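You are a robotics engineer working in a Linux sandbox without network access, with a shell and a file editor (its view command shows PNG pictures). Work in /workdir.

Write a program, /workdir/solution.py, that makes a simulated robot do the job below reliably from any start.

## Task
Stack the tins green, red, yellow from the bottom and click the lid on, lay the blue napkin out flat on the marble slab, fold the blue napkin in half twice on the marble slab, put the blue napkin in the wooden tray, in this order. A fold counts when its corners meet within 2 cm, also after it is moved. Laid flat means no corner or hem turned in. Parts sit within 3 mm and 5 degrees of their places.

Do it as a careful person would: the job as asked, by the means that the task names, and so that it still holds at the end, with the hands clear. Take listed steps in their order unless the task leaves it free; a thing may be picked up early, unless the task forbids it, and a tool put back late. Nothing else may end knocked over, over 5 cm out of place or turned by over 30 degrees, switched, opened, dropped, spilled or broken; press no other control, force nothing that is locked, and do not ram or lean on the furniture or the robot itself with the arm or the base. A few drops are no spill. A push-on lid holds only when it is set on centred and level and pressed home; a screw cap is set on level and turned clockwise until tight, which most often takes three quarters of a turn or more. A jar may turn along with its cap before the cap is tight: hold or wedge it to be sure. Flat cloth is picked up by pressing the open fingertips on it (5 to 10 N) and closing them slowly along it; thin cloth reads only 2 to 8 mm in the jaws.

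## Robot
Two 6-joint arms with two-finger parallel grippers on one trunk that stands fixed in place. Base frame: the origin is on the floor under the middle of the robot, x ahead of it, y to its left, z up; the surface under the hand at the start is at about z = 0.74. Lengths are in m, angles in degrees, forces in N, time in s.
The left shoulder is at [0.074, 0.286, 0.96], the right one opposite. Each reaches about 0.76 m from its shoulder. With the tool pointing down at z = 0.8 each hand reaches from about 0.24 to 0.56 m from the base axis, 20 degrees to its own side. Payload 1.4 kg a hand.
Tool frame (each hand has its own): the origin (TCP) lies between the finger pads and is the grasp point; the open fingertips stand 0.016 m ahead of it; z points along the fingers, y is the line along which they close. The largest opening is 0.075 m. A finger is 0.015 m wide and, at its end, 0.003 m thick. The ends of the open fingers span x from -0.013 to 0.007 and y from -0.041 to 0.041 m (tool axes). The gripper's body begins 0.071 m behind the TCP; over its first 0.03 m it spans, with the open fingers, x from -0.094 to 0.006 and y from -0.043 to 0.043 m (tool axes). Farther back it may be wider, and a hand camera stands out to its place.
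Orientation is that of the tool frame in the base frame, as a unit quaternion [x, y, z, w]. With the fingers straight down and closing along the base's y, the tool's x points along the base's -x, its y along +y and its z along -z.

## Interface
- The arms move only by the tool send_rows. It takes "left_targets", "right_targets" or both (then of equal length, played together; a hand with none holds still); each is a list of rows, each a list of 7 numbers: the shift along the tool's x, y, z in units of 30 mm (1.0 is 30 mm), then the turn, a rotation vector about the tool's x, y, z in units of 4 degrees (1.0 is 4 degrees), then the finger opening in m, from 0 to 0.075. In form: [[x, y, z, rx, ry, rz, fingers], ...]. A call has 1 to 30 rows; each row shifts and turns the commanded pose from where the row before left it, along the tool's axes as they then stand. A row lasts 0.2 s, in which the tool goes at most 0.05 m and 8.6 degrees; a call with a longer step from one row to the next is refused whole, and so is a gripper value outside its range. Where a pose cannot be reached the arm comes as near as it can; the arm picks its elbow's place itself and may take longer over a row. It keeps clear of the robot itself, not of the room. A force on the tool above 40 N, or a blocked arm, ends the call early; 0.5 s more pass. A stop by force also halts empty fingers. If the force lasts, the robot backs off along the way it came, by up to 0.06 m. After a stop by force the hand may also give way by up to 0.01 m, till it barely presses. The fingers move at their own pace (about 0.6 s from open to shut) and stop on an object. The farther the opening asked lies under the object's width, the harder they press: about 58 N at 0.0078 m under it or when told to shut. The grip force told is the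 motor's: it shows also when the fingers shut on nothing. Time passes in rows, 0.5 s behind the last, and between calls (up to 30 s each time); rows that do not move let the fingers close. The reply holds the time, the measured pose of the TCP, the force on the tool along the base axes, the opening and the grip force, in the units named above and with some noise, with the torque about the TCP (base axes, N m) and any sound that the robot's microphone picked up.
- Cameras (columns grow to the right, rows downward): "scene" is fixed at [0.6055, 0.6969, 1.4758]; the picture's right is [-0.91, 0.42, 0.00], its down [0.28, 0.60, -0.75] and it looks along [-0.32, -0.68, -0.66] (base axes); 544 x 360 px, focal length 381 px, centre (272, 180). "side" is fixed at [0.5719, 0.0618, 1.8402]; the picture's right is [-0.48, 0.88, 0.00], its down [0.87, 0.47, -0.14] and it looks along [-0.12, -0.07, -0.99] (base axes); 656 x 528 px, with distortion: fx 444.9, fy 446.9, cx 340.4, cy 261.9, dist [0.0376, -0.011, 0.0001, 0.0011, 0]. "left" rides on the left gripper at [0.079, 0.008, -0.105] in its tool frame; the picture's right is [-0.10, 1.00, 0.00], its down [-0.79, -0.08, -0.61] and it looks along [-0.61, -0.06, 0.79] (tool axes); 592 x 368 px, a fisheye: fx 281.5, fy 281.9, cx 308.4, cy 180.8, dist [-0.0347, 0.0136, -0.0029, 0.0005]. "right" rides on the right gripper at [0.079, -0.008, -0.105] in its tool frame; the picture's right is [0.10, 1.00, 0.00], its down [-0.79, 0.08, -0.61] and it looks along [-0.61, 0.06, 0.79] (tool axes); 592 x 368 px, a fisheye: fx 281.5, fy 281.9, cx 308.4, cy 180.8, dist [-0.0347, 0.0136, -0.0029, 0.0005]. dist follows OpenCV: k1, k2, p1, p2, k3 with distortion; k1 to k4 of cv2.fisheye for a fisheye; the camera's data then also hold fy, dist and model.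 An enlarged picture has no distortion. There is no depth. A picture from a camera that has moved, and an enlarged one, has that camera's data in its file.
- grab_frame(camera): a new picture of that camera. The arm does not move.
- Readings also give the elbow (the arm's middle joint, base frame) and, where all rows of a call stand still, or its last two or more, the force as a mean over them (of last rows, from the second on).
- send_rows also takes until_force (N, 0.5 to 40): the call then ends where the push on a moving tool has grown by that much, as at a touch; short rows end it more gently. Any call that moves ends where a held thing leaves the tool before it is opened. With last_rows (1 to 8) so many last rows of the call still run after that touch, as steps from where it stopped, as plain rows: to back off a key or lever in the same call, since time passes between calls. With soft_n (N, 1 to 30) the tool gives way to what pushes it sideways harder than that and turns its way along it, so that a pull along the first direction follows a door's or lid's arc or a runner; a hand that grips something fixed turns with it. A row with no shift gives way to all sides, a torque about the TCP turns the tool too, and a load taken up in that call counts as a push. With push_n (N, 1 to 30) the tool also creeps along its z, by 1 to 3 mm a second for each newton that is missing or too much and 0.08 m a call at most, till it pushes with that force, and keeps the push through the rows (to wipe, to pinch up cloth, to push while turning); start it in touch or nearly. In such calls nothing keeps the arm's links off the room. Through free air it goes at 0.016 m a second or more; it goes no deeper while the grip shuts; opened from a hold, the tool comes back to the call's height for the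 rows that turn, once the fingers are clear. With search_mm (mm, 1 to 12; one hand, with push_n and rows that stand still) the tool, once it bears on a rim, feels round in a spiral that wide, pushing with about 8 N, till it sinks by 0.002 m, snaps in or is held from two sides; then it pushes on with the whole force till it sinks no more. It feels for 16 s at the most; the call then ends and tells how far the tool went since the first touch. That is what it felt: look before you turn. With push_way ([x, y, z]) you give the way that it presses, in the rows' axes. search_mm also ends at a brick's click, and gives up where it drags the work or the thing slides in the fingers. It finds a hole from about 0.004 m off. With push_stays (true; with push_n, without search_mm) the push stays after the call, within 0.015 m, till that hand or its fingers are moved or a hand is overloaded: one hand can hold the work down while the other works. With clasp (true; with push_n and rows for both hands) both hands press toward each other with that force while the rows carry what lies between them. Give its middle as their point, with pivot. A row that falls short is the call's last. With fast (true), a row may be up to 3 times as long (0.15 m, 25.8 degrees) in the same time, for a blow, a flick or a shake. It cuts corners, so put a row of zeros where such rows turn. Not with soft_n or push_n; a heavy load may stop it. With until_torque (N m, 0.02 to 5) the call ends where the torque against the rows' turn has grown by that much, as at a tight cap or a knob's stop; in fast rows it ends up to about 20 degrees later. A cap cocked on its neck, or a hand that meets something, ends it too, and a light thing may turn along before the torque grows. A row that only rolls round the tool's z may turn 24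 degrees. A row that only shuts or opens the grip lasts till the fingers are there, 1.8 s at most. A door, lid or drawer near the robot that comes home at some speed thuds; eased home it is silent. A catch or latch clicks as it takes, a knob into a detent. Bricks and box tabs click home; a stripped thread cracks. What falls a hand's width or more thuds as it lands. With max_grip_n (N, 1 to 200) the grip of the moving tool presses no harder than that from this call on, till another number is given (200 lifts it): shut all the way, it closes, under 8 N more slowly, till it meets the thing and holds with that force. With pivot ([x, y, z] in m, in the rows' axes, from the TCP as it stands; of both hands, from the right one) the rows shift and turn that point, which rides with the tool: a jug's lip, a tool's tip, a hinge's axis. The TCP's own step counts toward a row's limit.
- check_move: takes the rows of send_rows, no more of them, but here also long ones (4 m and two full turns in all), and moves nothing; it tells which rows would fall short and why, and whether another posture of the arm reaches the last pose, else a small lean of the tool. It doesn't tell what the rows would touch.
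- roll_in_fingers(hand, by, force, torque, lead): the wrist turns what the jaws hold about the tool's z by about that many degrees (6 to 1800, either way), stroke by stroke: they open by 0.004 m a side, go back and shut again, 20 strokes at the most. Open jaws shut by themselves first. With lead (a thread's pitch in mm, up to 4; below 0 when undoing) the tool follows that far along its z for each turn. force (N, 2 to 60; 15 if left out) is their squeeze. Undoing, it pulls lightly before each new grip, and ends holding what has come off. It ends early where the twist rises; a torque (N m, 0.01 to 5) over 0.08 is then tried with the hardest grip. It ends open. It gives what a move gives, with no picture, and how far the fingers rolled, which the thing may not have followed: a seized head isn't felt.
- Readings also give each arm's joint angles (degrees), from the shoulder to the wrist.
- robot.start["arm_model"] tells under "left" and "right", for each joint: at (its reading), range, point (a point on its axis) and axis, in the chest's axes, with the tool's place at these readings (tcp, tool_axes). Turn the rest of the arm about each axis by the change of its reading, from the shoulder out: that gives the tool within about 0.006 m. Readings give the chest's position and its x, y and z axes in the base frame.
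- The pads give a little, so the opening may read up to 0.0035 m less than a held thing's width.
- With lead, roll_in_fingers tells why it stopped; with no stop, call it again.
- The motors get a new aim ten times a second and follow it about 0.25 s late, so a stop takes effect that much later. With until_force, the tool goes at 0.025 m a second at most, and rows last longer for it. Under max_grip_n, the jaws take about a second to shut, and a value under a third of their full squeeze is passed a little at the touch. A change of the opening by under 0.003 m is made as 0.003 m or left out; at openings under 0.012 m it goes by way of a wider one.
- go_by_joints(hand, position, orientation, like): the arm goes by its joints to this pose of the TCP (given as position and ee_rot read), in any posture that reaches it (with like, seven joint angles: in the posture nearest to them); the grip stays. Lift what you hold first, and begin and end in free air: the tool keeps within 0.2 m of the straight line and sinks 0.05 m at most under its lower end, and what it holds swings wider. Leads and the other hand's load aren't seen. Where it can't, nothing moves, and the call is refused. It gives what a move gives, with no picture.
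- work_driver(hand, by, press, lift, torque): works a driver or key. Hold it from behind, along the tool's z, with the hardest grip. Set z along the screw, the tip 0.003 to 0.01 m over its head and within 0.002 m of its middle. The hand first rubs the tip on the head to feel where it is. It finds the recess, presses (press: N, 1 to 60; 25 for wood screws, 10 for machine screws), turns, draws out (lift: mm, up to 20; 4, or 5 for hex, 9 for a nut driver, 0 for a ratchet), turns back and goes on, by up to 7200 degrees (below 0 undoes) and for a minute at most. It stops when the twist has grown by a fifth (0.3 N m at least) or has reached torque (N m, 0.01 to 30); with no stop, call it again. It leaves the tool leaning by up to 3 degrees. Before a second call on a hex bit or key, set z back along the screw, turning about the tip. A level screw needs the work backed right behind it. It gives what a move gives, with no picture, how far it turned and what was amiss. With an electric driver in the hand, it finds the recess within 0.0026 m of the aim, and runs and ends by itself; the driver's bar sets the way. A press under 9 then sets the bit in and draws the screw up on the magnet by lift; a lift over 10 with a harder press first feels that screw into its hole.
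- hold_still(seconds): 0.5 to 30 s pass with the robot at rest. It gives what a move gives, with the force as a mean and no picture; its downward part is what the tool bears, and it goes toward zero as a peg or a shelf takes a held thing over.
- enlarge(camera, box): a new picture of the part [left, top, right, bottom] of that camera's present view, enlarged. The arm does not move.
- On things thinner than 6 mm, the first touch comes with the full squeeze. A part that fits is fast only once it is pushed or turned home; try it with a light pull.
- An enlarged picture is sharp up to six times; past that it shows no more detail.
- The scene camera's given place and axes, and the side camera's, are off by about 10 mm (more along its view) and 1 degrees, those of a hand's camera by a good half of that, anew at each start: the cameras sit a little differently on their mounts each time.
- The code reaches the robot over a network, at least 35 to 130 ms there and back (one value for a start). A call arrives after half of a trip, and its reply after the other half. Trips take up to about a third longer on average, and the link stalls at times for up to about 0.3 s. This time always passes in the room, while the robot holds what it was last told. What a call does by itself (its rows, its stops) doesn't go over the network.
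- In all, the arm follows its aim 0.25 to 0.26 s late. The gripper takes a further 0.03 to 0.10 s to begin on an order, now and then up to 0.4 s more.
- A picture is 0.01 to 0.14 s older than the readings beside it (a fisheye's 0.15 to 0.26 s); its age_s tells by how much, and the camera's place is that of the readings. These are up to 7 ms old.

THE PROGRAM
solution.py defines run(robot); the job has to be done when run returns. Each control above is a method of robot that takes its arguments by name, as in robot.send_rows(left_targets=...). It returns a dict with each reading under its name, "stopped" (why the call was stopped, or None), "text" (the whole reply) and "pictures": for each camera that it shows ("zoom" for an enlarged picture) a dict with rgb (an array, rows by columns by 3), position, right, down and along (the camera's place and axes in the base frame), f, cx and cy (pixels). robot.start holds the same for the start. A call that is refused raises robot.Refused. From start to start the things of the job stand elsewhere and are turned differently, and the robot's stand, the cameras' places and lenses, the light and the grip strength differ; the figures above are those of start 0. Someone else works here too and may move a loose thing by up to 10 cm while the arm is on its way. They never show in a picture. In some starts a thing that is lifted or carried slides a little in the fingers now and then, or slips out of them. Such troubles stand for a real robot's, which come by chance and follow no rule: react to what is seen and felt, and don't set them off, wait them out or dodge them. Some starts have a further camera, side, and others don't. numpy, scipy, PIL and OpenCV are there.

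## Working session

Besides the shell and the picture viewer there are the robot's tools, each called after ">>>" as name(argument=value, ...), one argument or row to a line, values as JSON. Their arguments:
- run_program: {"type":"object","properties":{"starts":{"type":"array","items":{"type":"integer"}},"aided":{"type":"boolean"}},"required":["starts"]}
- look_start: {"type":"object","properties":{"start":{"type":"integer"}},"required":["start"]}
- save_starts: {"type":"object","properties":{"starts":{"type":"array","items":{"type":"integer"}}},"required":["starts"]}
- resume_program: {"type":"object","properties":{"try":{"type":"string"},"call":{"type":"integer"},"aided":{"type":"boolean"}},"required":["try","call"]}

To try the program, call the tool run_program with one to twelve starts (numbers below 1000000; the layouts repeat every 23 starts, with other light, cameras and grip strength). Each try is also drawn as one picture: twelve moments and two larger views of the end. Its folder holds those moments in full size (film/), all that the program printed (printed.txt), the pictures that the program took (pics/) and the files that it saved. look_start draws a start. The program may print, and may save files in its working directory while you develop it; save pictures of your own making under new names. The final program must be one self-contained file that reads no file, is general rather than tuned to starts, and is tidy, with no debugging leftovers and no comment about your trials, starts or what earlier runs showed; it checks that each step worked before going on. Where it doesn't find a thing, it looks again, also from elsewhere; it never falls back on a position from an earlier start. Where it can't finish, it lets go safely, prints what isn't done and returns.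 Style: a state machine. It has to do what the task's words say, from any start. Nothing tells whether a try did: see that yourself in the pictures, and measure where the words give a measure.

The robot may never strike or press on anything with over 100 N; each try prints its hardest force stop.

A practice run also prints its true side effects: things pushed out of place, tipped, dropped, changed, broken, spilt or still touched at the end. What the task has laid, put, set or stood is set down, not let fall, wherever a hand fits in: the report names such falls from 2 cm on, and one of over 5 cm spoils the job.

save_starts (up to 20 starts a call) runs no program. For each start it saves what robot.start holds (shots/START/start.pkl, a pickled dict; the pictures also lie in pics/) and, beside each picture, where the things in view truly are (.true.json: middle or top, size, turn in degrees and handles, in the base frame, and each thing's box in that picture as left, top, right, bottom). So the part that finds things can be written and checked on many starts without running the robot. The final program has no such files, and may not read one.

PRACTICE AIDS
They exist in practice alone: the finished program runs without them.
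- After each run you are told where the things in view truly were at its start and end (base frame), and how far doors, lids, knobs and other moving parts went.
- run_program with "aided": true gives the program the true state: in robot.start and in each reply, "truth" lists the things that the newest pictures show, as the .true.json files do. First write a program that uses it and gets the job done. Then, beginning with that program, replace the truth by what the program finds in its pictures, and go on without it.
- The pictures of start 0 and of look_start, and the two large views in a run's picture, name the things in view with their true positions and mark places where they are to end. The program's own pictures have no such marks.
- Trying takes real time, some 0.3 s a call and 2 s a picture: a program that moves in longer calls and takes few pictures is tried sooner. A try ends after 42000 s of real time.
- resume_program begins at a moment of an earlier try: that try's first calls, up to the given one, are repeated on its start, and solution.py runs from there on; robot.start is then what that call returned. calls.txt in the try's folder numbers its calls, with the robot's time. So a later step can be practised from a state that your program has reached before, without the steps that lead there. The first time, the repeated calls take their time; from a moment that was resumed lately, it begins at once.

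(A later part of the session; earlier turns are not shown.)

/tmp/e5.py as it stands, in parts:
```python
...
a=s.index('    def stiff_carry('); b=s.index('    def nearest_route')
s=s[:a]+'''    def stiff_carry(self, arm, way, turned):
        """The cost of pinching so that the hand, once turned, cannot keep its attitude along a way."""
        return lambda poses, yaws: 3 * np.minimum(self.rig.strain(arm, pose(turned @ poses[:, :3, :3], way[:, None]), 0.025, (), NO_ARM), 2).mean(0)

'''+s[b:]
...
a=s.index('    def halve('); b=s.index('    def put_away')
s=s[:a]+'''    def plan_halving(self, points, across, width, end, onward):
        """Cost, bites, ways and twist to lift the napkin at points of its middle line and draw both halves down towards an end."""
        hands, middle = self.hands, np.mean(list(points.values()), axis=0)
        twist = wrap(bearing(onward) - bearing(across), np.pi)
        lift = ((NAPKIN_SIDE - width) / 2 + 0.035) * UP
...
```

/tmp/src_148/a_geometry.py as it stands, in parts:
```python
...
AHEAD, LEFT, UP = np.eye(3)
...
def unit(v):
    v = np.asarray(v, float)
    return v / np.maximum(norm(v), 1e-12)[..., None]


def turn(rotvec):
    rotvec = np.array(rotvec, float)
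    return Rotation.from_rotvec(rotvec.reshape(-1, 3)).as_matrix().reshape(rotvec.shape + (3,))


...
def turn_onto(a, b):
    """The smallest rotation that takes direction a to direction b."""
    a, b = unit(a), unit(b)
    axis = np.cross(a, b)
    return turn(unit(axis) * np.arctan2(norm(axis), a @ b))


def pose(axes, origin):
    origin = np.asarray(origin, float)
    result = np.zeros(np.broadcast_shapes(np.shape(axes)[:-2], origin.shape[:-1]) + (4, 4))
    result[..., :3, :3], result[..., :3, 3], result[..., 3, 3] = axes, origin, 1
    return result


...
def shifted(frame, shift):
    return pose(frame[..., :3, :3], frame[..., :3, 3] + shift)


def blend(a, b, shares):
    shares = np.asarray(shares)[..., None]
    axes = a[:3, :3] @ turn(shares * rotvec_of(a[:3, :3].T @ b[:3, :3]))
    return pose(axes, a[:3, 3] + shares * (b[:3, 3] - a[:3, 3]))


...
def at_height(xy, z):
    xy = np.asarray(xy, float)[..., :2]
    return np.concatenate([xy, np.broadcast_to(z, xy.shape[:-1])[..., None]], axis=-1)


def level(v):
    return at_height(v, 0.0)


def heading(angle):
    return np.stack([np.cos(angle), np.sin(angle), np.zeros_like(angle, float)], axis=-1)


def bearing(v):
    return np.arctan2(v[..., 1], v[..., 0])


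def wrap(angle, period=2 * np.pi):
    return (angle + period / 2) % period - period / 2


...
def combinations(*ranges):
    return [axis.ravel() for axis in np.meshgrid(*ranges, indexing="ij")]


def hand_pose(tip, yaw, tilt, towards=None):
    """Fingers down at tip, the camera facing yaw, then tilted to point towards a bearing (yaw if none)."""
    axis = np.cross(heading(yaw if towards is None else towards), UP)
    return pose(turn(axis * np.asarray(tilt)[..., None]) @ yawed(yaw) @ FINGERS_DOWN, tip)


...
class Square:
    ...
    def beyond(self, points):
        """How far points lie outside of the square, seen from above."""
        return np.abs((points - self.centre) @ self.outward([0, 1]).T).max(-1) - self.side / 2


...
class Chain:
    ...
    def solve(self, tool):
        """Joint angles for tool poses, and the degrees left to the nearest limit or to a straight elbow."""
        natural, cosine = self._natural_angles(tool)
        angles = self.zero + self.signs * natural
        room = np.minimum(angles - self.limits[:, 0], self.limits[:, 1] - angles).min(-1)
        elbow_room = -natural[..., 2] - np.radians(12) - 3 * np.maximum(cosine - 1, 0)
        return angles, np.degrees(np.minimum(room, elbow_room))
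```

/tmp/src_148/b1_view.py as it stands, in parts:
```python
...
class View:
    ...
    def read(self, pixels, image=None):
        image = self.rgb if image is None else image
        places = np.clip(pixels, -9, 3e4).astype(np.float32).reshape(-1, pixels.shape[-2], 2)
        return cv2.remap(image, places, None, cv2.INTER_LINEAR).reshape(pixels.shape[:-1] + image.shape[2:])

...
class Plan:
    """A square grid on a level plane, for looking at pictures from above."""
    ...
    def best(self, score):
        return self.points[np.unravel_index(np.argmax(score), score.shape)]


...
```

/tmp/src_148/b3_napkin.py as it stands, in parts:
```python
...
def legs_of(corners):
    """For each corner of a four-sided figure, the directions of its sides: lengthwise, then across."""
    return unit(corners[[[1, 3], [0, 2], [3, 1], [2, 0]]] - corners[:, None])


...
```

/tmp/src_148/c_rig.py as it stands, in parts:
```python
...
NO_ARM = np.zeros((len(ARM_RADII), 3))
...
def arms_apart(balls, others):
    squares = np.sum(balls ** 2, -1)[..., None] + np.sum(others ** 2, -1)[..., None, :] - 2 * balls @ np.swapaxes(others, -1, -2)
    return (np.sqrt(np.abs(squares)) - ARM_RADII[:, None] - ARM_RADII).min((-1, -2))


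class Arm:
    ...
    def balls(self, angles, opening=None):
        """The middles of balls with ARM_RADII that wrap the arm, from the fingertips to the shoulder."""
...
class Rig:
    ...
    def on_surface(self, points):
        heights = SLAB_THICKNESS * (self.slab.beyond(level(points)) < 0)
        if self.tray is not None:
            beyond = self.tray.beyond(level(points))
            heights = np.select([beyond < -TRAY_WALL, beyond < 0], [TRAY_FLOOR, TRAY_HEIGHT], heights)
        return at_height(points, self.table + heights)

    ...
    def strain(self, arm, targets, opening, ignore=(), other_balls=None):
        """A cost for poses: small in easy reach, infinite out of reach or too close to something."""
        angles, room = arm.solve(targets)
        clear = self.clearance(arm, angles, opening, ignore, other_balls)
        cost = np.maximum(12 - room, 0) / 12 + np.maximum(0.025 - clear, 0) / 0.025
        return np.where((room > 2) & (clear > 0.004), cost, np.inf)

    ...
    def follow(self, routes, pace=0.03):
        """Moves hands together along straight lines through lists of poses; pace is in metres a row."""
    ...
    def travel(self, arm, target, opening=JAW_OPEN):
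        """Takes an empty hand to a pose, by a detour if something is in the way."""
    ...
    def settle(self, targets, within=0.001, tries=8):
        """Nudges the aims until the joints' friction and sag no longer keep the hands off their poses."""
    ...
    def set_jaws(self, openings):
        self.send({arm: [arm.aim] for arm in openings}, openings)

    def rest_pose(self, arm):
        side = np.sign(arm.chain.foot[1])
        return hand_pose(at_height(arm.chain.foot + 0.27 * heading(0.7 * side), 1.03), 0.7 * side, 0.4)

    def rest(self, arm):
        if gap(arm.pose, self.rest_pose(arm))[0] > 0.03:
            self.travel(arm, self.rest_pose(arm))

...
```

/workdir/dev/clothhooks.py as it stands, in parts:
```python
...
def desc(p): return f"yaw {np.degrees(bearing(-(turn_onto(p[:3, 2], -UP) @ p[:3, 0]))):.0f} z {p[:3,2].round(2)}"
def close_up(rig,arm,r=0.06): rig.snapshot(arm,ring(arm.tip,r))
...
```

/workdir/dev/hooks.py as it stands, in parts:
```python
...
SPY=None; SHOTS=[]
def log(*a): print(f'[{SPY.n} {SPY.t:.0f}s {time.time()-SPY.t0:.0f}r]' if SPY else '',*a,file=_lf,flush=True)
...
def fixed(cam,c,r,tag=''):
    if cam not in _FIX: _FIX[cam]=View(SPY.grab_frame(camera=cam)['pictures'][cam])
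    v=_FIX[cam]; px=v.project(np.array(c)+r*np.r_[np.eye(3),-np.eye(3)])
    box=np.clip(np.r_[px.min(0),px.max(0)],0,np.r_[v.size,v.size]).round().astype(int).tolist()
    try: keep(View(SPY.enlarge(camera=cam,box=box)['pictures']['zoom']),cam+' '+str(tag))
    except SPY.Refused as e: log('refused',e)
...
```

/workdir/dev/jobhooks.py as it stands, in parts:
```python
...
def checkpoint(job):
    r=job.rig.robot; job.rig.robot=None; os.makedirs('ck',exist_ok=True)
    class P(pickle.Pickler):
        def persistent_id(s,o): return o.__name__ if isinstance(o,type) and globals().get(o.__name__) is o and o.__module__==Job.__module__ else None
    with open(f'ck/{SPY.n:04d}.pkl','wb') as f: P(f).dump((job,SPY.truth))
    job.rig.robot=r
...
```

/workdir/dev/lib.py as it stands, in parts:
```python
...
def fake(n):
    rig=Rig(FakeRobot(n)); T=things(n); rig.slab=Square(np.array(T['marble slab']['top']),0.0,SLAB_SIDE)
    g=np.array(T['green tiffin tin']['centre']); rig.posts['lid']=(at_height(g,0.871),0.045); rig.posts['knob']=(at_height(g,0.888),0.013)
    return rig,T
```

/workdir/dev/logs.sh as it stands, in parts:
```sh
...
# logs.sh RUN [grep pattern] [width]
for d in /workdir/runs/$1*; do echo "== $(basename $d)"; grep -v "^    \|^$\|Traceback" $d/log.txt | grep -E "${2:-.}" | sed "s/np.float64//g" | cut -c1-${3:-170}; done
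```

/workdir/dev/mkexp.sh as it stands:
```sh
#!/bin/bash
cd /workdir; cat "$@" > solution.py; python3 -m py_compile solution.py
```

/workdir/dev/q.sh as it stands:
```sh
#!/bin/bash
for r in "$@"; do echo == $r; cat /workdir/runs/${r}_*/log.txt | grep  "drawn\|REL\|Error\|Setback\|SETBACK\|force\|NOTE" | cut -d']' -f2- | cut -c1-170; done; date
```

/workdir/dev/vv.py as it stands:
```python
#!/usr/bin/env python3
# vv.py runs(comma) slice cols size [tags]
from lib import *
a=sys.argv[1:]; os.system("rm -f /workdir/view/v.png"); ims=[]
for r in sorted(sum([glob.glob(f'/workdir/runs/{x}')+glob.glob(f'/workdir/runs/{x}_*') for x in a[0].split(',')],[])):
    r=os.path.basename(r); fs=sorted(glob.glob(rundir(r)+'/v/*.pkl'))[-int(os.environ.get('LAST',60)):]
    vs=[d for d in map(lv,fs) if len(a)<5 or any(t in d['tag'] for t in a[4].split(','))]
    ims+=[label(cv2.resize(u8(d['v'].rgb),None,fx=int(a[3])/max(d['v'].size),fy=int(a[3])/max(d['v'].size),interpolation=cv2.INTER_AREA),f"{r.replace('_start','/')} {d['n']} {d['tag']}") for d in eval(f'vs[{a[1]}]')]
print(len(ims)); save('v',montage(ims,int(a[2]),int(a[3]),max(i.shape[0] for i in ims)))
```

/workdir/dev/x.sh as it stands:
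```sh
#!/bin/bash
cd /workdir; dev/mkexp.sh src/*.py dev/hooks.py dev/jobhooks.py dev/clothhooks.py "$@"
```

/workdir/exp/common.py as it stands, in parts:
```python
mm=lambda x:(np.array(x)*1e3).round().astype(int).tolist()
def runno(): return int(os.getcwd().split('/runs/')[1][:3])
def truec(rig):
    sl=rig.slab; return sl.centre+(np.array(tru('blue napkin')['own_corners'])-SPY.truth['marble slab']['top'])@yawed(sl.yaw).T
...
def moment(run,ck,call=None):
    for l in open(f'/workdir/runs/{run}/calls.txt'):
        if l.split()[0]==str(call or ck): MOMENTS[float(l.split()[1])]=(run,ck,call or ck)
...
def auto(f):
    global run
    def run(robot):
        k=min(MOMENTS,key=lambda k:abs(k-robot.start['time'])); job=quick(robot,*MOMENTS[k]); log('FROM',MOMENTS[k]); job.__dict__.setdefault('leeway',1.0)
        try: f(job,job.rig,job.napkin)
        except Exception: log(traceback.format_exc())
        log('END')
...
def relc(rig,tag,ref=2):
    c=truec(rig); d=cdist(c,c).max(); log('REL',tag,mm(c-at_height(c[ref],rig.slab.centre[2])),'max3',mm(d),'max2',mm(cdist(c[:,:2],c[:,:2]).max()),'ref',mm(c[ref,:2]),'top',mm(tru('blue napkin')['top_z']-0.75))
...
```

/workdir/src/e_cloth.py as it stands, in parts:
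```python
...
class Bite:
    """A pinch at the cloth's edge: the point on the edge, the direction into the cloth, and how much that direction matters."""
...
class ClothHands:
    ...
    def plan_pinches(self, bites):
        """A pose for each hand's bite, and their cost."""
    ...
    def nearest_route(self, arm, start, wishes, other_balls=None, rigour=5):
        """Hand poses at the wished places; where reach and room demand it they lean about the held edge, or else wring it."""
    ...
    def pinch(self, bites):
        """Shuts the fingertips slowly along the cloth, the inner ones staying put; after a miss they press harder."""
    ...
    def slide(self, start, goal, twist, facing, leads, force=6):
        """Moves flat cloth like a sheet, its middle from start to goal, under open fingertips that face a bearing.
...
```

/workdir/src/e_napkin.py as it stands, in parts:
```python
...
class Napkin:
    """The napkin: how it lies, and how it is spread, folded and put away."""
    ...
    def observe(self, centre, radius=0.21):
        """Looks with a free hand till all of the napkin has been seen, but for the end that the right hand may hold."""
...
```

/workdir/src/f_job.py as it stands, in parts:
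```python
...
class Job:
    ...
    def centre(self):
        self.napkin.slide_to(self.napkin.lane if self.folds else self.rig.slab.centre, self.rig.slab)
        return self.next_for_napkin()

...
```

View /workdir/view/v.png

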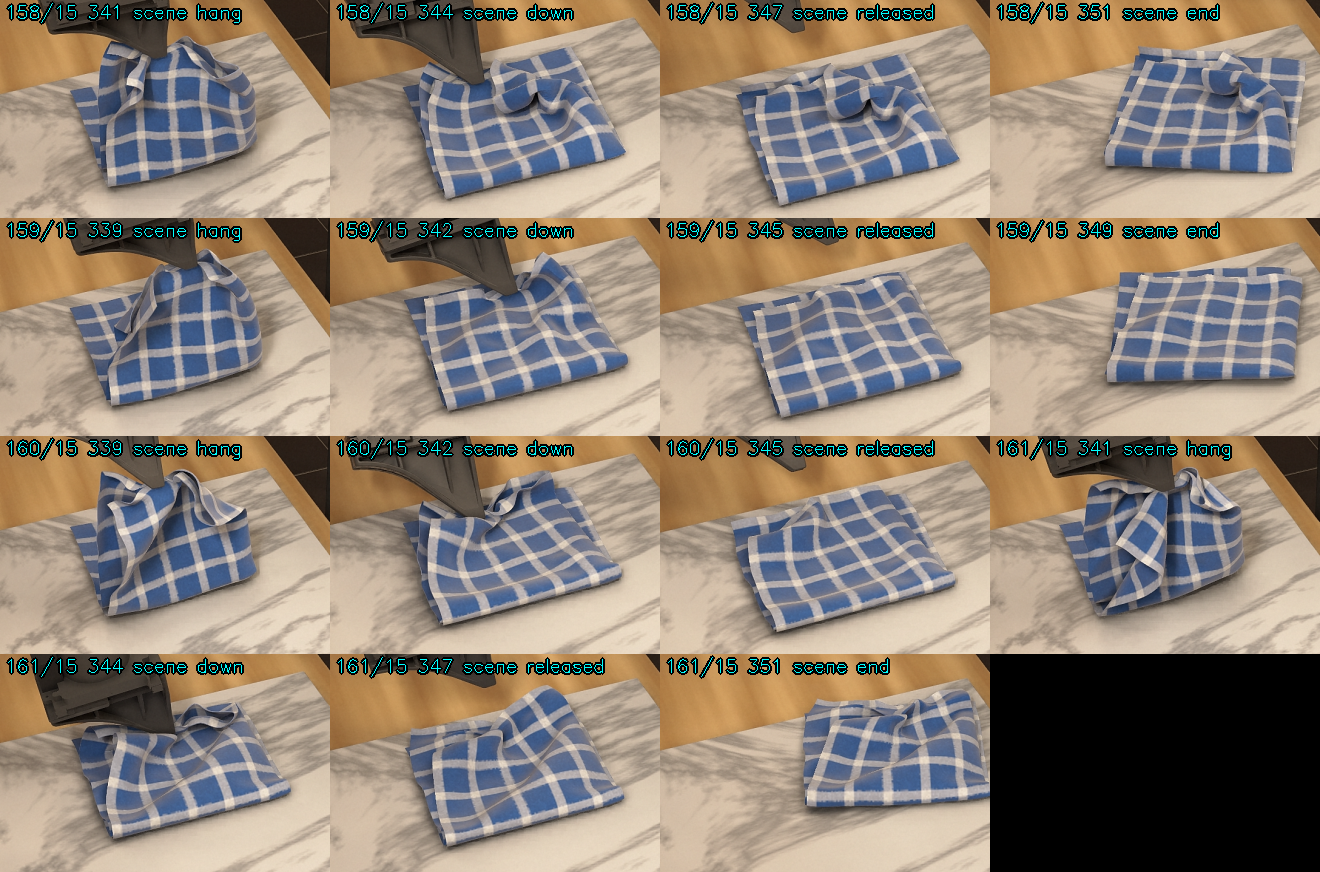

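```bash
cd /workdir/dev && cat > t_f2c.py <<'E'
from lib import *
LEAN=float(os.environ.get('LEAN',0.6))
def evalu(rig,p,beta):
    on=heading(beta); ac=np.cross(UP,on); best=(np.inf,)
    st=p+np.array([[-0.145,0.002],[0,0.13],[0.125,0.012],[0.17,0.012]])@[on,UP]; leans=np.array([0,0.1,LEAN,LEAN])
    for sg in (1,-1):
        if sg*ac[1]<-0.1: continue
        C=[];B=[];O=[]
        for arm,s in ((rig.left,sg),(rig.right,-sg)):
            yaws,tilts=combinations(beta+np.radians([90,-90]),np.radians(np.arange(-40,41,10)))
            ps=hand_pose(st[:,None]+s*0.06*ac,yaws,tilts); ps[...,:3,:3]=turn(leans[:,None]*ac)[:,None]@ps[...,:3,:3]
            c=rig.strain(arm,ps,0.035,(),NO_ARM).sum(0)+tilts**2; k=np.isfinite(c)
            if not k.any(): break
            C.append(c[k]); B.append(arm.balls(arm.solve(ps[:,k])[0],0.035)); O.append(np.degrees(np.c_[wrap(yaws),tilts][k]).round())
        else:
            ap=arms_apart(B[0][:,:,None],B[1][:,None]).min(0); t=C[0][:,None]+C[1]+np.where(ap>0.008,np.maximum(1-ap/0.04,0),np.inf)
            i,j=np.unravel_index(t.argmin(),t.shape)
            if t[i,j]<best[0]: best=(round(t[i,j],2),O[0][i].tolist(),O[1][j].tolist())
    return best
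for s in map(int,sys.argv[1:]):
    rig,T=fake(s); sl=rig.slab.centre; print(s,sl[:2]); res=[]
    for b in range(-180,180,15):
        on=heading(np.radians(b)); ac=np.cross(UP,on); m=0.19-0.155*np.abs(on)-0.078*np.abs(ac)
        r=min([(evalu(rig,sl+[i*m[0],j*m[1],0],np.radians(b)),b,i,j) for i in(-1,0,1) for j in(-1,0,1)],key=lambda r:r[0][0])
        if np.isfinite(r[0][0]): res.append(r)
    for r in sorted(res,key=lambda r:r[0][0])[:3]: print('   ',r)
    print('    feasible',[r[1] for r in res],flush=True)
E
time python t_f2c.py 0 1 4 5 7 9 15 11 13 16 17 18 | sed 's/np.float64//'
```

```text
0 [ 0.46 -0.06]
    feasible []
1 [ 0.41 -0.01]
    feasible []
4 [0.36 0.14]
    feasible []
5 [0.41 0.19]
    feasible []
7 [0.46 0.29]
    feasible []
9 [ 0.36 -0.06]
    feasible []
15 [0.41 0.29]
    feasible []
11 [0.36 0.24]
    feasible []
13 [0.46 0.04]
    feasible []
16 [ 0.51 -0.01]
    feasible []
17 [ 0.51 -0.11]
    feasible []
18 [0.36 0.04]
    feasible []
real	0m8.904s
user	0m8.902s
sys	0m0.093s
```

```bash
cd /workdir/dev && for l in 0 0.3; do echo LEAN $l; LEAN=$l python t_f2c.py 0 1 4 7 9 15 17 | sed 's/np.float64//'; done; python - <<'E'
from lib import *
rig,T=fake(1); a=rig.left; print(np.degrees(a.chain.limits), np.degrees(a.chain.zero), a.chain.signs,a.chain.lengths,a.chain.wrist_in_tool,a.chain.shoulder,a.chain.foot)
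E
```

```text
LEAN 0
0 [ 0.46 -0.06]
    feasible []
1 [ 0.41 -0.01]
    (((2.1), [-90.0, 30.0], [90.0, 40.0]), 0, -1, 0)
    feasible [0]
4 [0.36 0.14]
    (((1.32), [-90.0, 30.0], [90.0, 40.0]), 0, 1, -1)
    (((2.51), [-90.0, 30.0], [90.0, 30.0]), -180, 1, -1)
    feasible [-180, 0]
7 [0.46 0.29]
    feasible []
9 [ 0.36 -0.06]
    feasible []
15 [0.41 0.29]
    feasible []
17 [ 0.51 -0.11]
    feasible []
LEAN 0.3
0 [ 0.46 -0.06]
    feasible []
1 [ 0.41 -0.01]
    feasible []
4 [0.36 0.14]
    feasible []
7 [0.46 0.29]
    feasible []
9 [ 0.36 -0.06]
    feasible []
15 [0.41 0.29]
    feasible []
17 [ 0.51 -0.11]
    feasible []
[[-148.  173.]
 [ -88.  118.]
 [   2.  175.]
 [ -88.   88.]
 [   2.  178.]
 [-118.  118.]] [ -0.0033  89.9941  13.7669 -13.762   89.9976  -0.0049] [-1. -1. -1. -1. -1. -1.] [0.264  0.2522 0.0741] [-0.044  -0.0001 -0.1823] [0.02   0.9599] [0.06  0.3   0.919]
```

```bash
cd /workdir && cat > exp/two.py <<'E'
def two_bites(rig,c,depth=0.032,mix=(0.5,0.5)):
    L=legs_of(c); out={}
    for a,i,m in((rig.left,2,mix[0]),(rig.right,1,mix[1])):
        out[a]=Bite(c[i],unit(np.array([1-m,m])@L[i]),5.0,depth,np.radians(4),lambda poses,yaws,w=L[i][1]:10*np.maximum(0.4-poses[:,:3,2]@w,0))
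    return out
def two_route(h,starts,bites,c,arch,tilt=0.7):
    rig=h.rig; L=legs_of(c); wishes={}
    sh=np.linspace(0,1,len(arch)+1)[1:]
    for a,i,j in((rig.left,2,3),(rig.right,1,0)):
        b=bites[a]; back=(b.inward@np.linalg.pinv(L[i]))@L[j]; p0=starts[a][:3,3]; p1=c[j]+b.depth*back
        pts=p0+arch[:,:1]*level(p1-p0); pts[:,2]=c[j,2]+arch[:,1]
        yaw0=bearing(-(turn_onto(starts[a][:3,2],-UP)@starts[a][:3,0]))
        end=hand_pose(p1,yaw0+wrap(bearing(-back)-bearing(b.inward)),tilt,bearing(back))
        wishes[a]=pose(blend(starts[a],end,np.minimum(sh*1.2,1))[:,:3,:3],pts)
    plans=[]
    for order in itertools.permutations(wishes):
        routes,total,balls={},0.0,NO_ARM
        for arm in order:
            routes[arm],cost=h.nearest_route(arm,starts[arm],wishes[arm],balls,1)
            total,balls=total+cost,arm.balls(arm.solve(routes[arm])[0],0.025)[:,None]
        plans.append((routes,total/len(sh)))
    return min(plans,key=lambda p:p[1])
ARCH=np.array([[0.07,0.035],[0.2,0.08],[0.35,0.115],[0.5,0.13],[0.65,0.11],[0.8,0.07],[0.92,0.035],[1,0.014]])
E
cat > dev/t_f2d.py <<'E'
from lib import *
exec(open('/workdir/exp/two.py').read())
d=lambda p:f"{np.degrees(bearing(-(turn_onto(p[:3, 2], -UP) @ p[:3, 0]))):.0f}/{p[:3,2].round(1)}"
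for s in map(int,sys.argv[1:]):
    rig,T=fake(s); n=Napkin(rig); h=n.hands
    for a in rig.arms: a.angles=a.aim=a.solve(rig.rest_pose(a))[0]
    sl=rig.slab.centre; p=np.array([np.clip(0.40,sl[0]-0.025,sl[0]+0.02),np.clip(0,sl[1]-0.09,sl[1]+0.06),sl[2]])
    c=p+np.array([[-1,-1,0],[1,-1,0],[1,1,0],[-1,1,0]])*[0.155,0.077,0]
    bites=two_bites(rig,c); poses,pc=h.plan_pinches(bites)
    if np.isinf(pc): print(s,'no pinch'); continue
    r,c1=two_route(h,poses,bites,c,ARCH)
    print(s,sl[:2],round(pc,1),*map(d,poses.values()),'|',round(c1,1),*[d(r[a][-1]) for a in bites],flush=True)
E
cd dev; python t_f2d.py 0 1 4 5 7 9 15 11 13 16 17 18
```

```text
0 [ 0.46 -0.06] 0.9 -44/[ 0.4 -0.5 -0.8] 44/[ 0.4  0.5 -0.8] | 3.3 -141/[-0.4 -0.3 -0.9] 135/[ 0.2  0.4 -0.9]
1 [ 0.41 -0.01] 0.9 -44/[ 0.4 -0.5 -0.8] 44/[ 0.4  0.5 -0.8] | 3.3 -127/[ 0.1 -0.3 -1. ] 147/[-0.1  0.6 -0.8]
4 [0.36 0.14] 4.9 -44/[ 0.4 -0.5 -0.8] 44/[ 0.4  0.5 -0.8] | 4.1 -126/[-0.2 -0.2 -1. ] 151/[-0.3  0.7 -0.7]
5 [0.41 0.19] 0.9 -44/[ 0.4 -0.5 -0.8] 51/[ 0.3  0.5 -0.8] | 3.3 -135/[-0.  -0.4 -0.9] 156/[-0.1  0.6 -0.8]
7 no pinch
9 [ 0.36 -0.06] 4.9 -44/[ 0.4 -0.5 -0.8] 44/[ 0.4  0.5 -0.8] | 4.3 -133/[-0.2 -0.2 -1. ] 144/[-0.2  0.7 -0.7]
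15 [0.41 0.29] 1.5 -44/[ 0.3 -0.4 -0.9] 51/[ 0.4  0.6 -0.7] | 3.7 -119/[ 0.2 -0.2 -1. ] 167/[-0.2  0.7 -0.7]
11 [0.36 0.24] 4.9 -44/[ 0.4 -0.5 -0.8] 44/[ 0.4  0.5 -0.8] | 4.2 -126/[-0.2 -0.2 -1. ] 151/[-0.3  0.7 -0.7]
13 [0.46 0.04] 0.9 -44/[ 0.4 -0.5 -0.8] 44/[ 0.4  0.5 -0.8] | 2.5 -135/[ 0.2 -0.4 -0.9] 147/[ 0.2  0.7 -0.7]
16 [ 0.51 -0.01] 1.1 -36/[ 0.4 -0.4 -0.8] 36/[ 0.4  0.4 -0.8] | 3.2 -135/[-0.2 -0.6 -0.8] 125/[ 0.3  0.4 -0.9]
17 [ 0.51 -0.11] 1.5 -43/[ 0.4 -0.5 -0.7] 44/[ 0.4  0.5 -0.8] | 3.7 -122/[ 0.5 -0.1 -0.9] 133/[ 0.   0.6 -0.8]
18 [0.36 0.04] 4.9 -44/[ 0.4 -0.5 -0.8] 44/[ 0.4  0.5 -0.8] | 4.2 -144/[-0.2 -0.7 -0.7] 126/[-0.2  0.2 -1. ]
```

```bash
cd /workdir && cat > exp/k.py <<'E'
moment('140_start15',329)
def f(job,rig,n):
    r=runno(); h=n.hands; c=n.cloth.corners; sl=rig.slab.centre
    p=np.array([np.clip(0.40,sl[0]-0.025,sl[0]+0.02),np.clip(0,sl[1]-0.09,sl[1]+0.06),sl[2]])
    h.slide(c.mean(0),p,-np.pi/2,0.0,[0]); n.observe(p,0.2); checkpoint(job); log('NOTE ck',SPY.n); relc(rig,'turned'); c=n.cloth.corners; log('NOTE',mm(c))
    bites=two_bites(rig,c); h.pinch(bites)
    for a in bites: close_up(rig,a,0.08)
    R,cost=two_route(h,{a:a.pose for a in bites},bites,c,ARCH); log('NOTE',cost)
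    def shot(t,z=0): fixed('side',c.mean(0)+[-0.04,0,z],0.14,t); relc(rig,t)
    rig.follow({a:q[:4] for a,q in R.items()},0.02); shot('hang',0.05)
    rig.follow({a:q[4:] for a,q in R.items()},0.02); shot('down')
    for a in bites: close_up(rig,a,0.08)
    h.holders=[]; rig.set_jaws(dict.fromkeys(bites,0.014)); out={a:unit(b.inward*[1,-1,0]) for a,b in bites.items()}
    rig.follow({a:h.nearest_route(a,a.pose,shifted(a.pose,np.array([[0.02,0.002],[0.045,0.003],[0.045,0.04]])@[out[a],UP]))[0] for a in bites},0.012)
    for a in bites: rig.rest(a)
    shot('released'); fixed('scene',c.mean(0)-0.07*AHEAD,0.12,'end')
auto(f)
E
dev/x.sh exp/common.py exp/two.py exp/k.py
```

```text
(no output)
```

>>> resume_program(
  try="140_start15",
  call=329,
  aided=true,
)

```text
start 15: the program ran to its end; ended at 531 s after 43 calls; force stops 0; side effects: none; picture: runs/162_start15/film.png
truly, at the start (base frame, m): green tiffin tin middle [0.295, 0.54, 0.763], turned -90.0 degrees; red tiffin tin middle [0.307, 0.056, 0.763], turned -113.0 degrees; yellow tiffin tin middle [0.277, 0.66, 0.763], turned 119.0 degrees; tiffin lid middle [0.272, -0.083, 0.754], turned 131.0 degrees; blue napkin middle [0.556, 0.024, 0.76], its own corners [[0.559, 0.053, 0.741], [0.631, -0.002, 0.742], [0.59, 0.061, 0.778], [0.464, 0.024, 0.741]], 21% lying open; marble slab top [0.41, 0.29, 0.75], turned -90.0 degrees; lunch tray top [0.468, 0.6, 0.745], turned -89.0 degrees; wooden tray middle [0.468, 0.6, 0.751], turned -89.0 degrees
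truly, at the end (base frame, m): green tiffin tin middle [0.295, 0.54, 0.763], turned -90.0 degrees; red tiffin tin middle [0.295, 0.541, 0.803], turned -43.0 degrees; yellow tiffin tin middle [0.295, 0.542, 0.843], turned 121.0 degrees; tiffin lid middle [0.295, 0.542, 0.874], turned -148.0 degrees; blue napkin middle [0.316, 0.21, 0.755], its own corners [[0.365, 0.175, 0.758], [0.256, 0.15, 0.765], [0.252, 0.124, 0.753], [0.252, 0.129, 0.752]], 24% lying open; marble slab top [0.41, 0.29, 0.75], turned -90.0 degrees; lunch tray top [0.468, 0.6, 0.745], turned -89.0 degrees; wooden tray middle [0.468, 0.6, 0.751], turned -89.0 degrees
```

```bash
cd /workdir/dev && ./q.sh 162; python vv.py 162 0:99 5 330
```

```text
== 162
 NOTE ck 342
 REL turned [[313, 17, 1], [309, 11, 1], [0, 0, 3], [1, 6, 2]] max3 313 max2 313 ref [251, 126] top 13
 NOTE [[250, 127, 750], [562, 135, 750], [555, 290, 750], [239, 284, 750]]
   drawn [('left', 1.8, [-8, -19, 5], 'yaw -42 z [ 0.32 -0.39 -0.86]'), ('right', 1.4, [-17, 21, 6], 'yaw 45 z [ 0.4   0.54 -0.74]')]
 NOTE 3.9400344810189263
 REL hang [[222, 94, 12], [158, 37, 127], [0, 0, 3], [1, 6, 2]] max3 241 max2 241 ref [252, 126] top 137
 REL down [[110, 49, 15], [23, 33, 17], [0, 0, 3], [0, 5, 2]] max3 121 max2 120 ref [253, 126] top 31
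 REL released [[113, 51, 8], [4, 26, 15], [0, 0, 3], [0, 5, 2]] max3 124 max2 124 ref [253, 126] top 30
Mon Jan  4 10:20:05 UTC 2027
10
```

View /workdir/view/v.png

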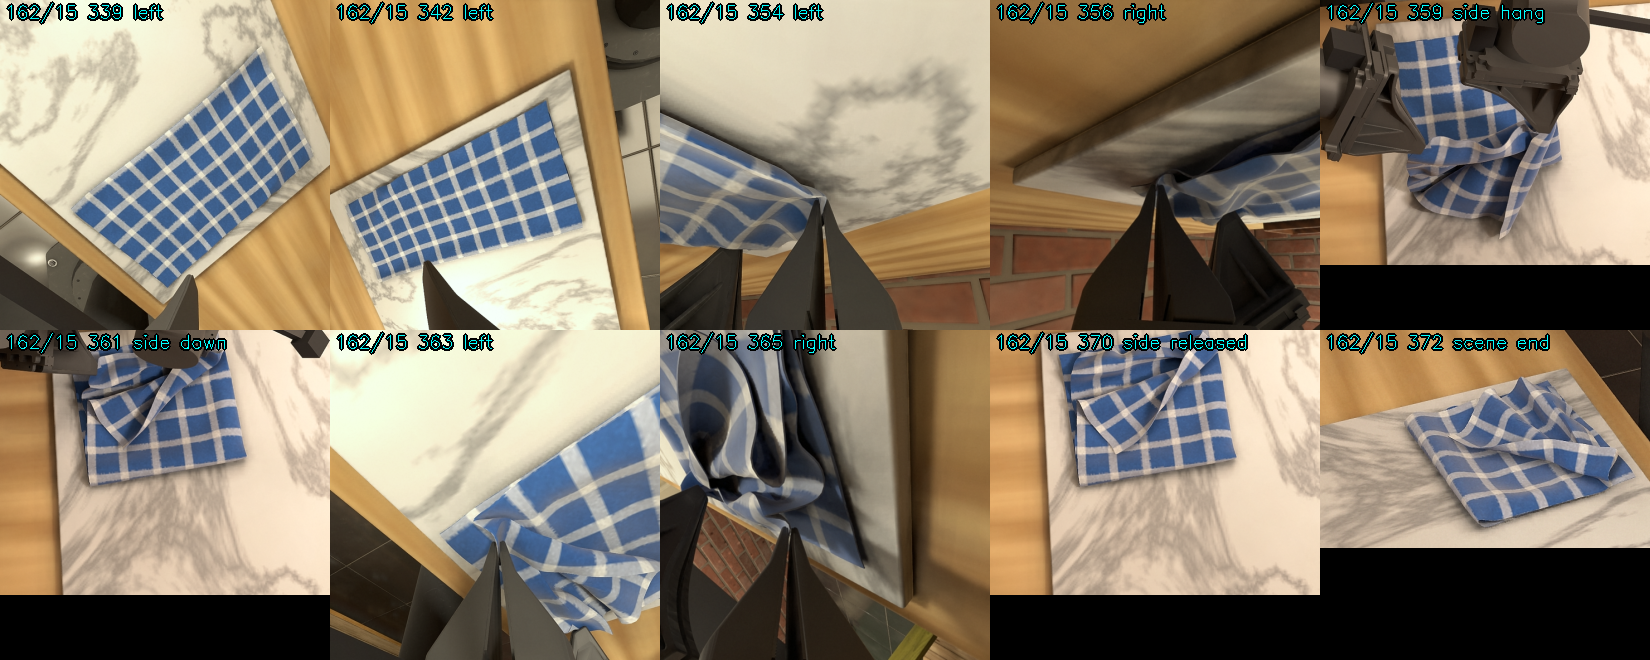

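```bash
cd /workdir && cat > exp/two.py <<'E'
def _ground(self,centre,reach):
    plan=Plan(centre,reach,0.001); p=self.rig.on_surface(plan.points)
    p[...,2]=np.maximum(p[...,2],self.rig.slab.centre[2]-np.maximum(self.rig.slab.beyond(p)-0.02,0)/3); plan.points=p; return plan
Napkin.ground=_ground
def scoop_poses(rig,edge,inward,w=0.04,bite=0.018):
    R=hand_pose(edge,bearing(inward)-np.pi/2,0.8,bearing(inward)); n=R[:3,1]*np.sign(R[2,1])
    pts=at_height(edge,rig.table)+np.array([[-0.03,0.05],[-0.012,0.012],[-0.012,0.003],[0.008,0.002],[bite-0.004,0.006],[bite,0.012]])@[inward,UP]
    return pose(R[:3,:3],pts+w/2*n)
def scoop(h,arm,edge,inward):
    rig=h.rig; P=scoop_poses(rig,edge,inward)
    rig.travel(arm,P[0],0.04); rig.follow({arm:P[1:3]},0.015); rig.settle({arm:P[2]},0.0015,2); close_up(rig,arm,0.06)
    rig.follow({arm:P[3:]},0.005); close_up(rig,arm,0.06); h.holders.append(arm); rig.set_jaws({arm:0.0}); close_up(rig,arm,0.06)
def two_route(h,starts,ends,pts):
    wishes={a:pose(blend(starts[a],ends[a],np.linspace(0,1,len(pts[a])+1)[1:])[:,:3,:3],pts[a]) for a in starts}; plans=[]
    for order in itertools.permutations(wishes):
        routes,total,balls={},0.0,NO_ARM
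        for arm in order:
            routes[arm],cost=h.nearest_route(arm,starts[arm],wishes[arm],balls,2)
            total,balls=total+cost,arm.balls(arm.solve(routes[arm])[0],0.025)[:,None]
        plans.append((routes,total))
    return min(plans,key=lambda p:p[1])
E
cat > exp/k.py <<'E'
moment('140_start15',329)
def f(job,rig,n):
    r=runno(); h=n.hands; c=n.cloth.corners; sl=rig.slab.centre; L,R=rig.arms
    p=np.array([0.37,sl[1]-0.05,sl[2]])
    h.slide(c.mean(0),p,0,-np.pi/2,[0.03]); n.observe(p,0.2); checkpoint(job); log('NOTE ck',SPY.n); relc(rig,'slid',1); c=n.cloth.corners; log('NOTE',mm(c),mm(rig.slab.beyond(c)))
    G=legs_of(c); rig.rest(L)
    scoop(h,R,c[1]+0.018*G[1][0],G[1][1])
    b=Bite(c[0]+0.034*G[0][1],unit([1,0.3]@G[0]),5.0,0.022,np.radians(6)); h.pinch({L:b}); close_up(rig,L,0.08)
    def shot(t,y=0,z=0): fixed('scene',c.mean(0)+[0,y,z],0.15,t); relc(rig,t)
    off={R:np.array([0.018,0.018]),L:(L.tip-c[0])@np.linalg.pinv(G[0])}
    base={R:c[1]+[0.018,0.025]@G[1],L:c[0]+[off[L][0],0.025]@G[0]}
    ends={R:hand_pose(base[R],0,0.2,np.pi/2),L:hand_pose(base[L],0,0.5,-0.7)}
    W,cost=two_route(h,{a:a.pose for a in rig.arms},ends,{a:base[a]+np.linspace(0.25,1,4)[:,None]*(0.16-off[a][1])*UP for a in rig.arms}); log('NOTE',cost,[desc(W[a][-1]) for a in W])
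    rig.follow(W,0.02); shot('hang',-0.08,0.05)
    t=truec(rig); c2=c+level(t[2:].mean(0)-c[2]) if t[2,1]>t[0,1] else c+level(t[:2].mean(0)-c[2])
    goal={R:c2[2]+off[R]@G[2],L:c2[3]+off[L]@G[3]}
    ends={R:hand_pose(goal[R],0,0.3,-np.pi/2),L:hand_pose(goal[L],1.2,0.6,-0.4)}
    W,cost=two_route(h,{a:a.pose for a in rig.arms},ends,{a:np.linspace(a.tip,goal[a]+0.016*UP,6)[1:] for a in rig.arms}); log('NOTE',cost,[desc(W[a][-1]) for a in W])
    rig.follow(W,0.02); shot('down',-0.07)
    for a in rig.arms: close_up(rig,a,0.08)
    h.holders=[]; rig.set_jaws(dict.fromkeys(rig.arms,0.012)); out={R:LEFT,L:unit([-1,0.6,0])}
    rig.follow({a:h.nearest_route(a,a.pose,shifted(a.pose,np.array([[0.02,0.0],[0.04,0.0],[0.04,0.04]])@[out[a],UP]))[0] for a in rig.arms},0.012)
    for a in rig.arms: rig.rest(a)
    shot('released',-0.07)
auto(f)
E
dev/x.sh exp/common.py exp/two.py exp/k.py
```

```text
(no output)
```

>>> resume_program(
  try="140_start15",
  call=329,
  aided=true,
)

```text
start 15: the program ran to its end; ended at 533 s after 49 calls; force stops 0; side effects: none; picture: runs/163_start15/film.png
truly, at the start (base frame, m): green tiffin tin middle [0.295, 0.54, 0.763], turned -90.0 degrees; red tiffin tin middle [0.307, 0.056, 0.763], turned -113.0 degrees; yellow tiffin tin middle [0.277, 0.66, 0.763], turned 119.0 degrees; tiffin lid middle [0.272, -0.083, 0.754], turned 131.0 degrees; blue napkin middle [0.556, 0.024, 0.76], its own corners [[0.559, 0.053, 0.741], [0.631, -0.002, 0.742], [0.59, 0.061, 0.778], [0.464, 0.024, 0.741]], 21% lying open; marble slab top [0.41, 0.29, 0.75], turned -90.0 degrees; lunch tray top [0.468, 0.6, 0.745], turned -89.0 degrees; wooden tray middle [0.468, 0.6, 0.751], turned -89.0 degrees
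truly, at the end (base frame, m): green tiffin tin middle [0.295, 0.54, 0.763], turned -90.0 degrees; red tiffin tin middle [0.295, 0.541, 0.803], turned -43.0 degrees; yellow tiffin tin middle [0.295, 0.542, 0.843], turned 121.0 degrees; tiffin lid middle [0.295, 0.542, 0.874], turned -148.0 degrees; blue napkin middle [0.37, 0.276, 0.754], its own corners [[0.434, 0.349, 0.751], [0.439, 0.346, 0.751], [0.43, 0.373, 0.751], [0.429, 0.35, 0.771]], 27% lying open; marble slab top [0.41, 0.29, 0.75], turned -90.0 degrees; lunch tray top [0.468, 0.6, 0.745], turned -89.0 degrees; wooden tray middle [0.468, 0.6, 0.751], turned -89.0 degrees
```

```bash
cd /workdir/dev && ./q.sh 163; grep shut ../runs/163*/log.txt; python vv.py 163 0:99 5 330
```

```text
== 163
 NOTE ck 343
 REL slid [[-5, 4, 1], [0, 0, 1], [-10, -307, -1], [-17, -306, -2]] max3 311 max2 311 ref [452, 397] top 13
 NOTE [[286, 92, 750], [443, 92, 750], [453, 399, 750], [304, 406, 750]] [15, 15, -78, -70]
   drawn [('left', 1.8, [18, -1, 5], 'yaw -75 z [ 0.24 -0.45 -0.86]')]
 NOTE 9.45009779103792 ['yaw -7 z [ 0.33 -0.35 -0.88]', 'yaw -2 z [ 0.12  0.6  -0.79]']
 REL hang [[13, 227, 1], [18, 222, 1], [0, 0, 160], [0, 15, 139]] max3 277 max2 227 ref [422, 100] top 160
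 NOTE 20.397136965129295 ['yaw -7 z [ 0.28  0.71 -0.65]', 'yaw 62 z [ 0.31 -0.19 -0.93]']
 REL down [[21, 51, 1], [25, 48, 1], [0, 0, 38], [5, 18, 20]] max3 66 max2 55 ref [412, 287] top 40
 REL released [[4, -24, 1], [9, -27, 1], [0, 0, 1], [-1, -23, 21]] max3 30 max2 28 ref [430, 375] top 28
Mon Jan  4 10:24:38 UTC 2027
[354 498s 70r]   shut [1.8]
11
```

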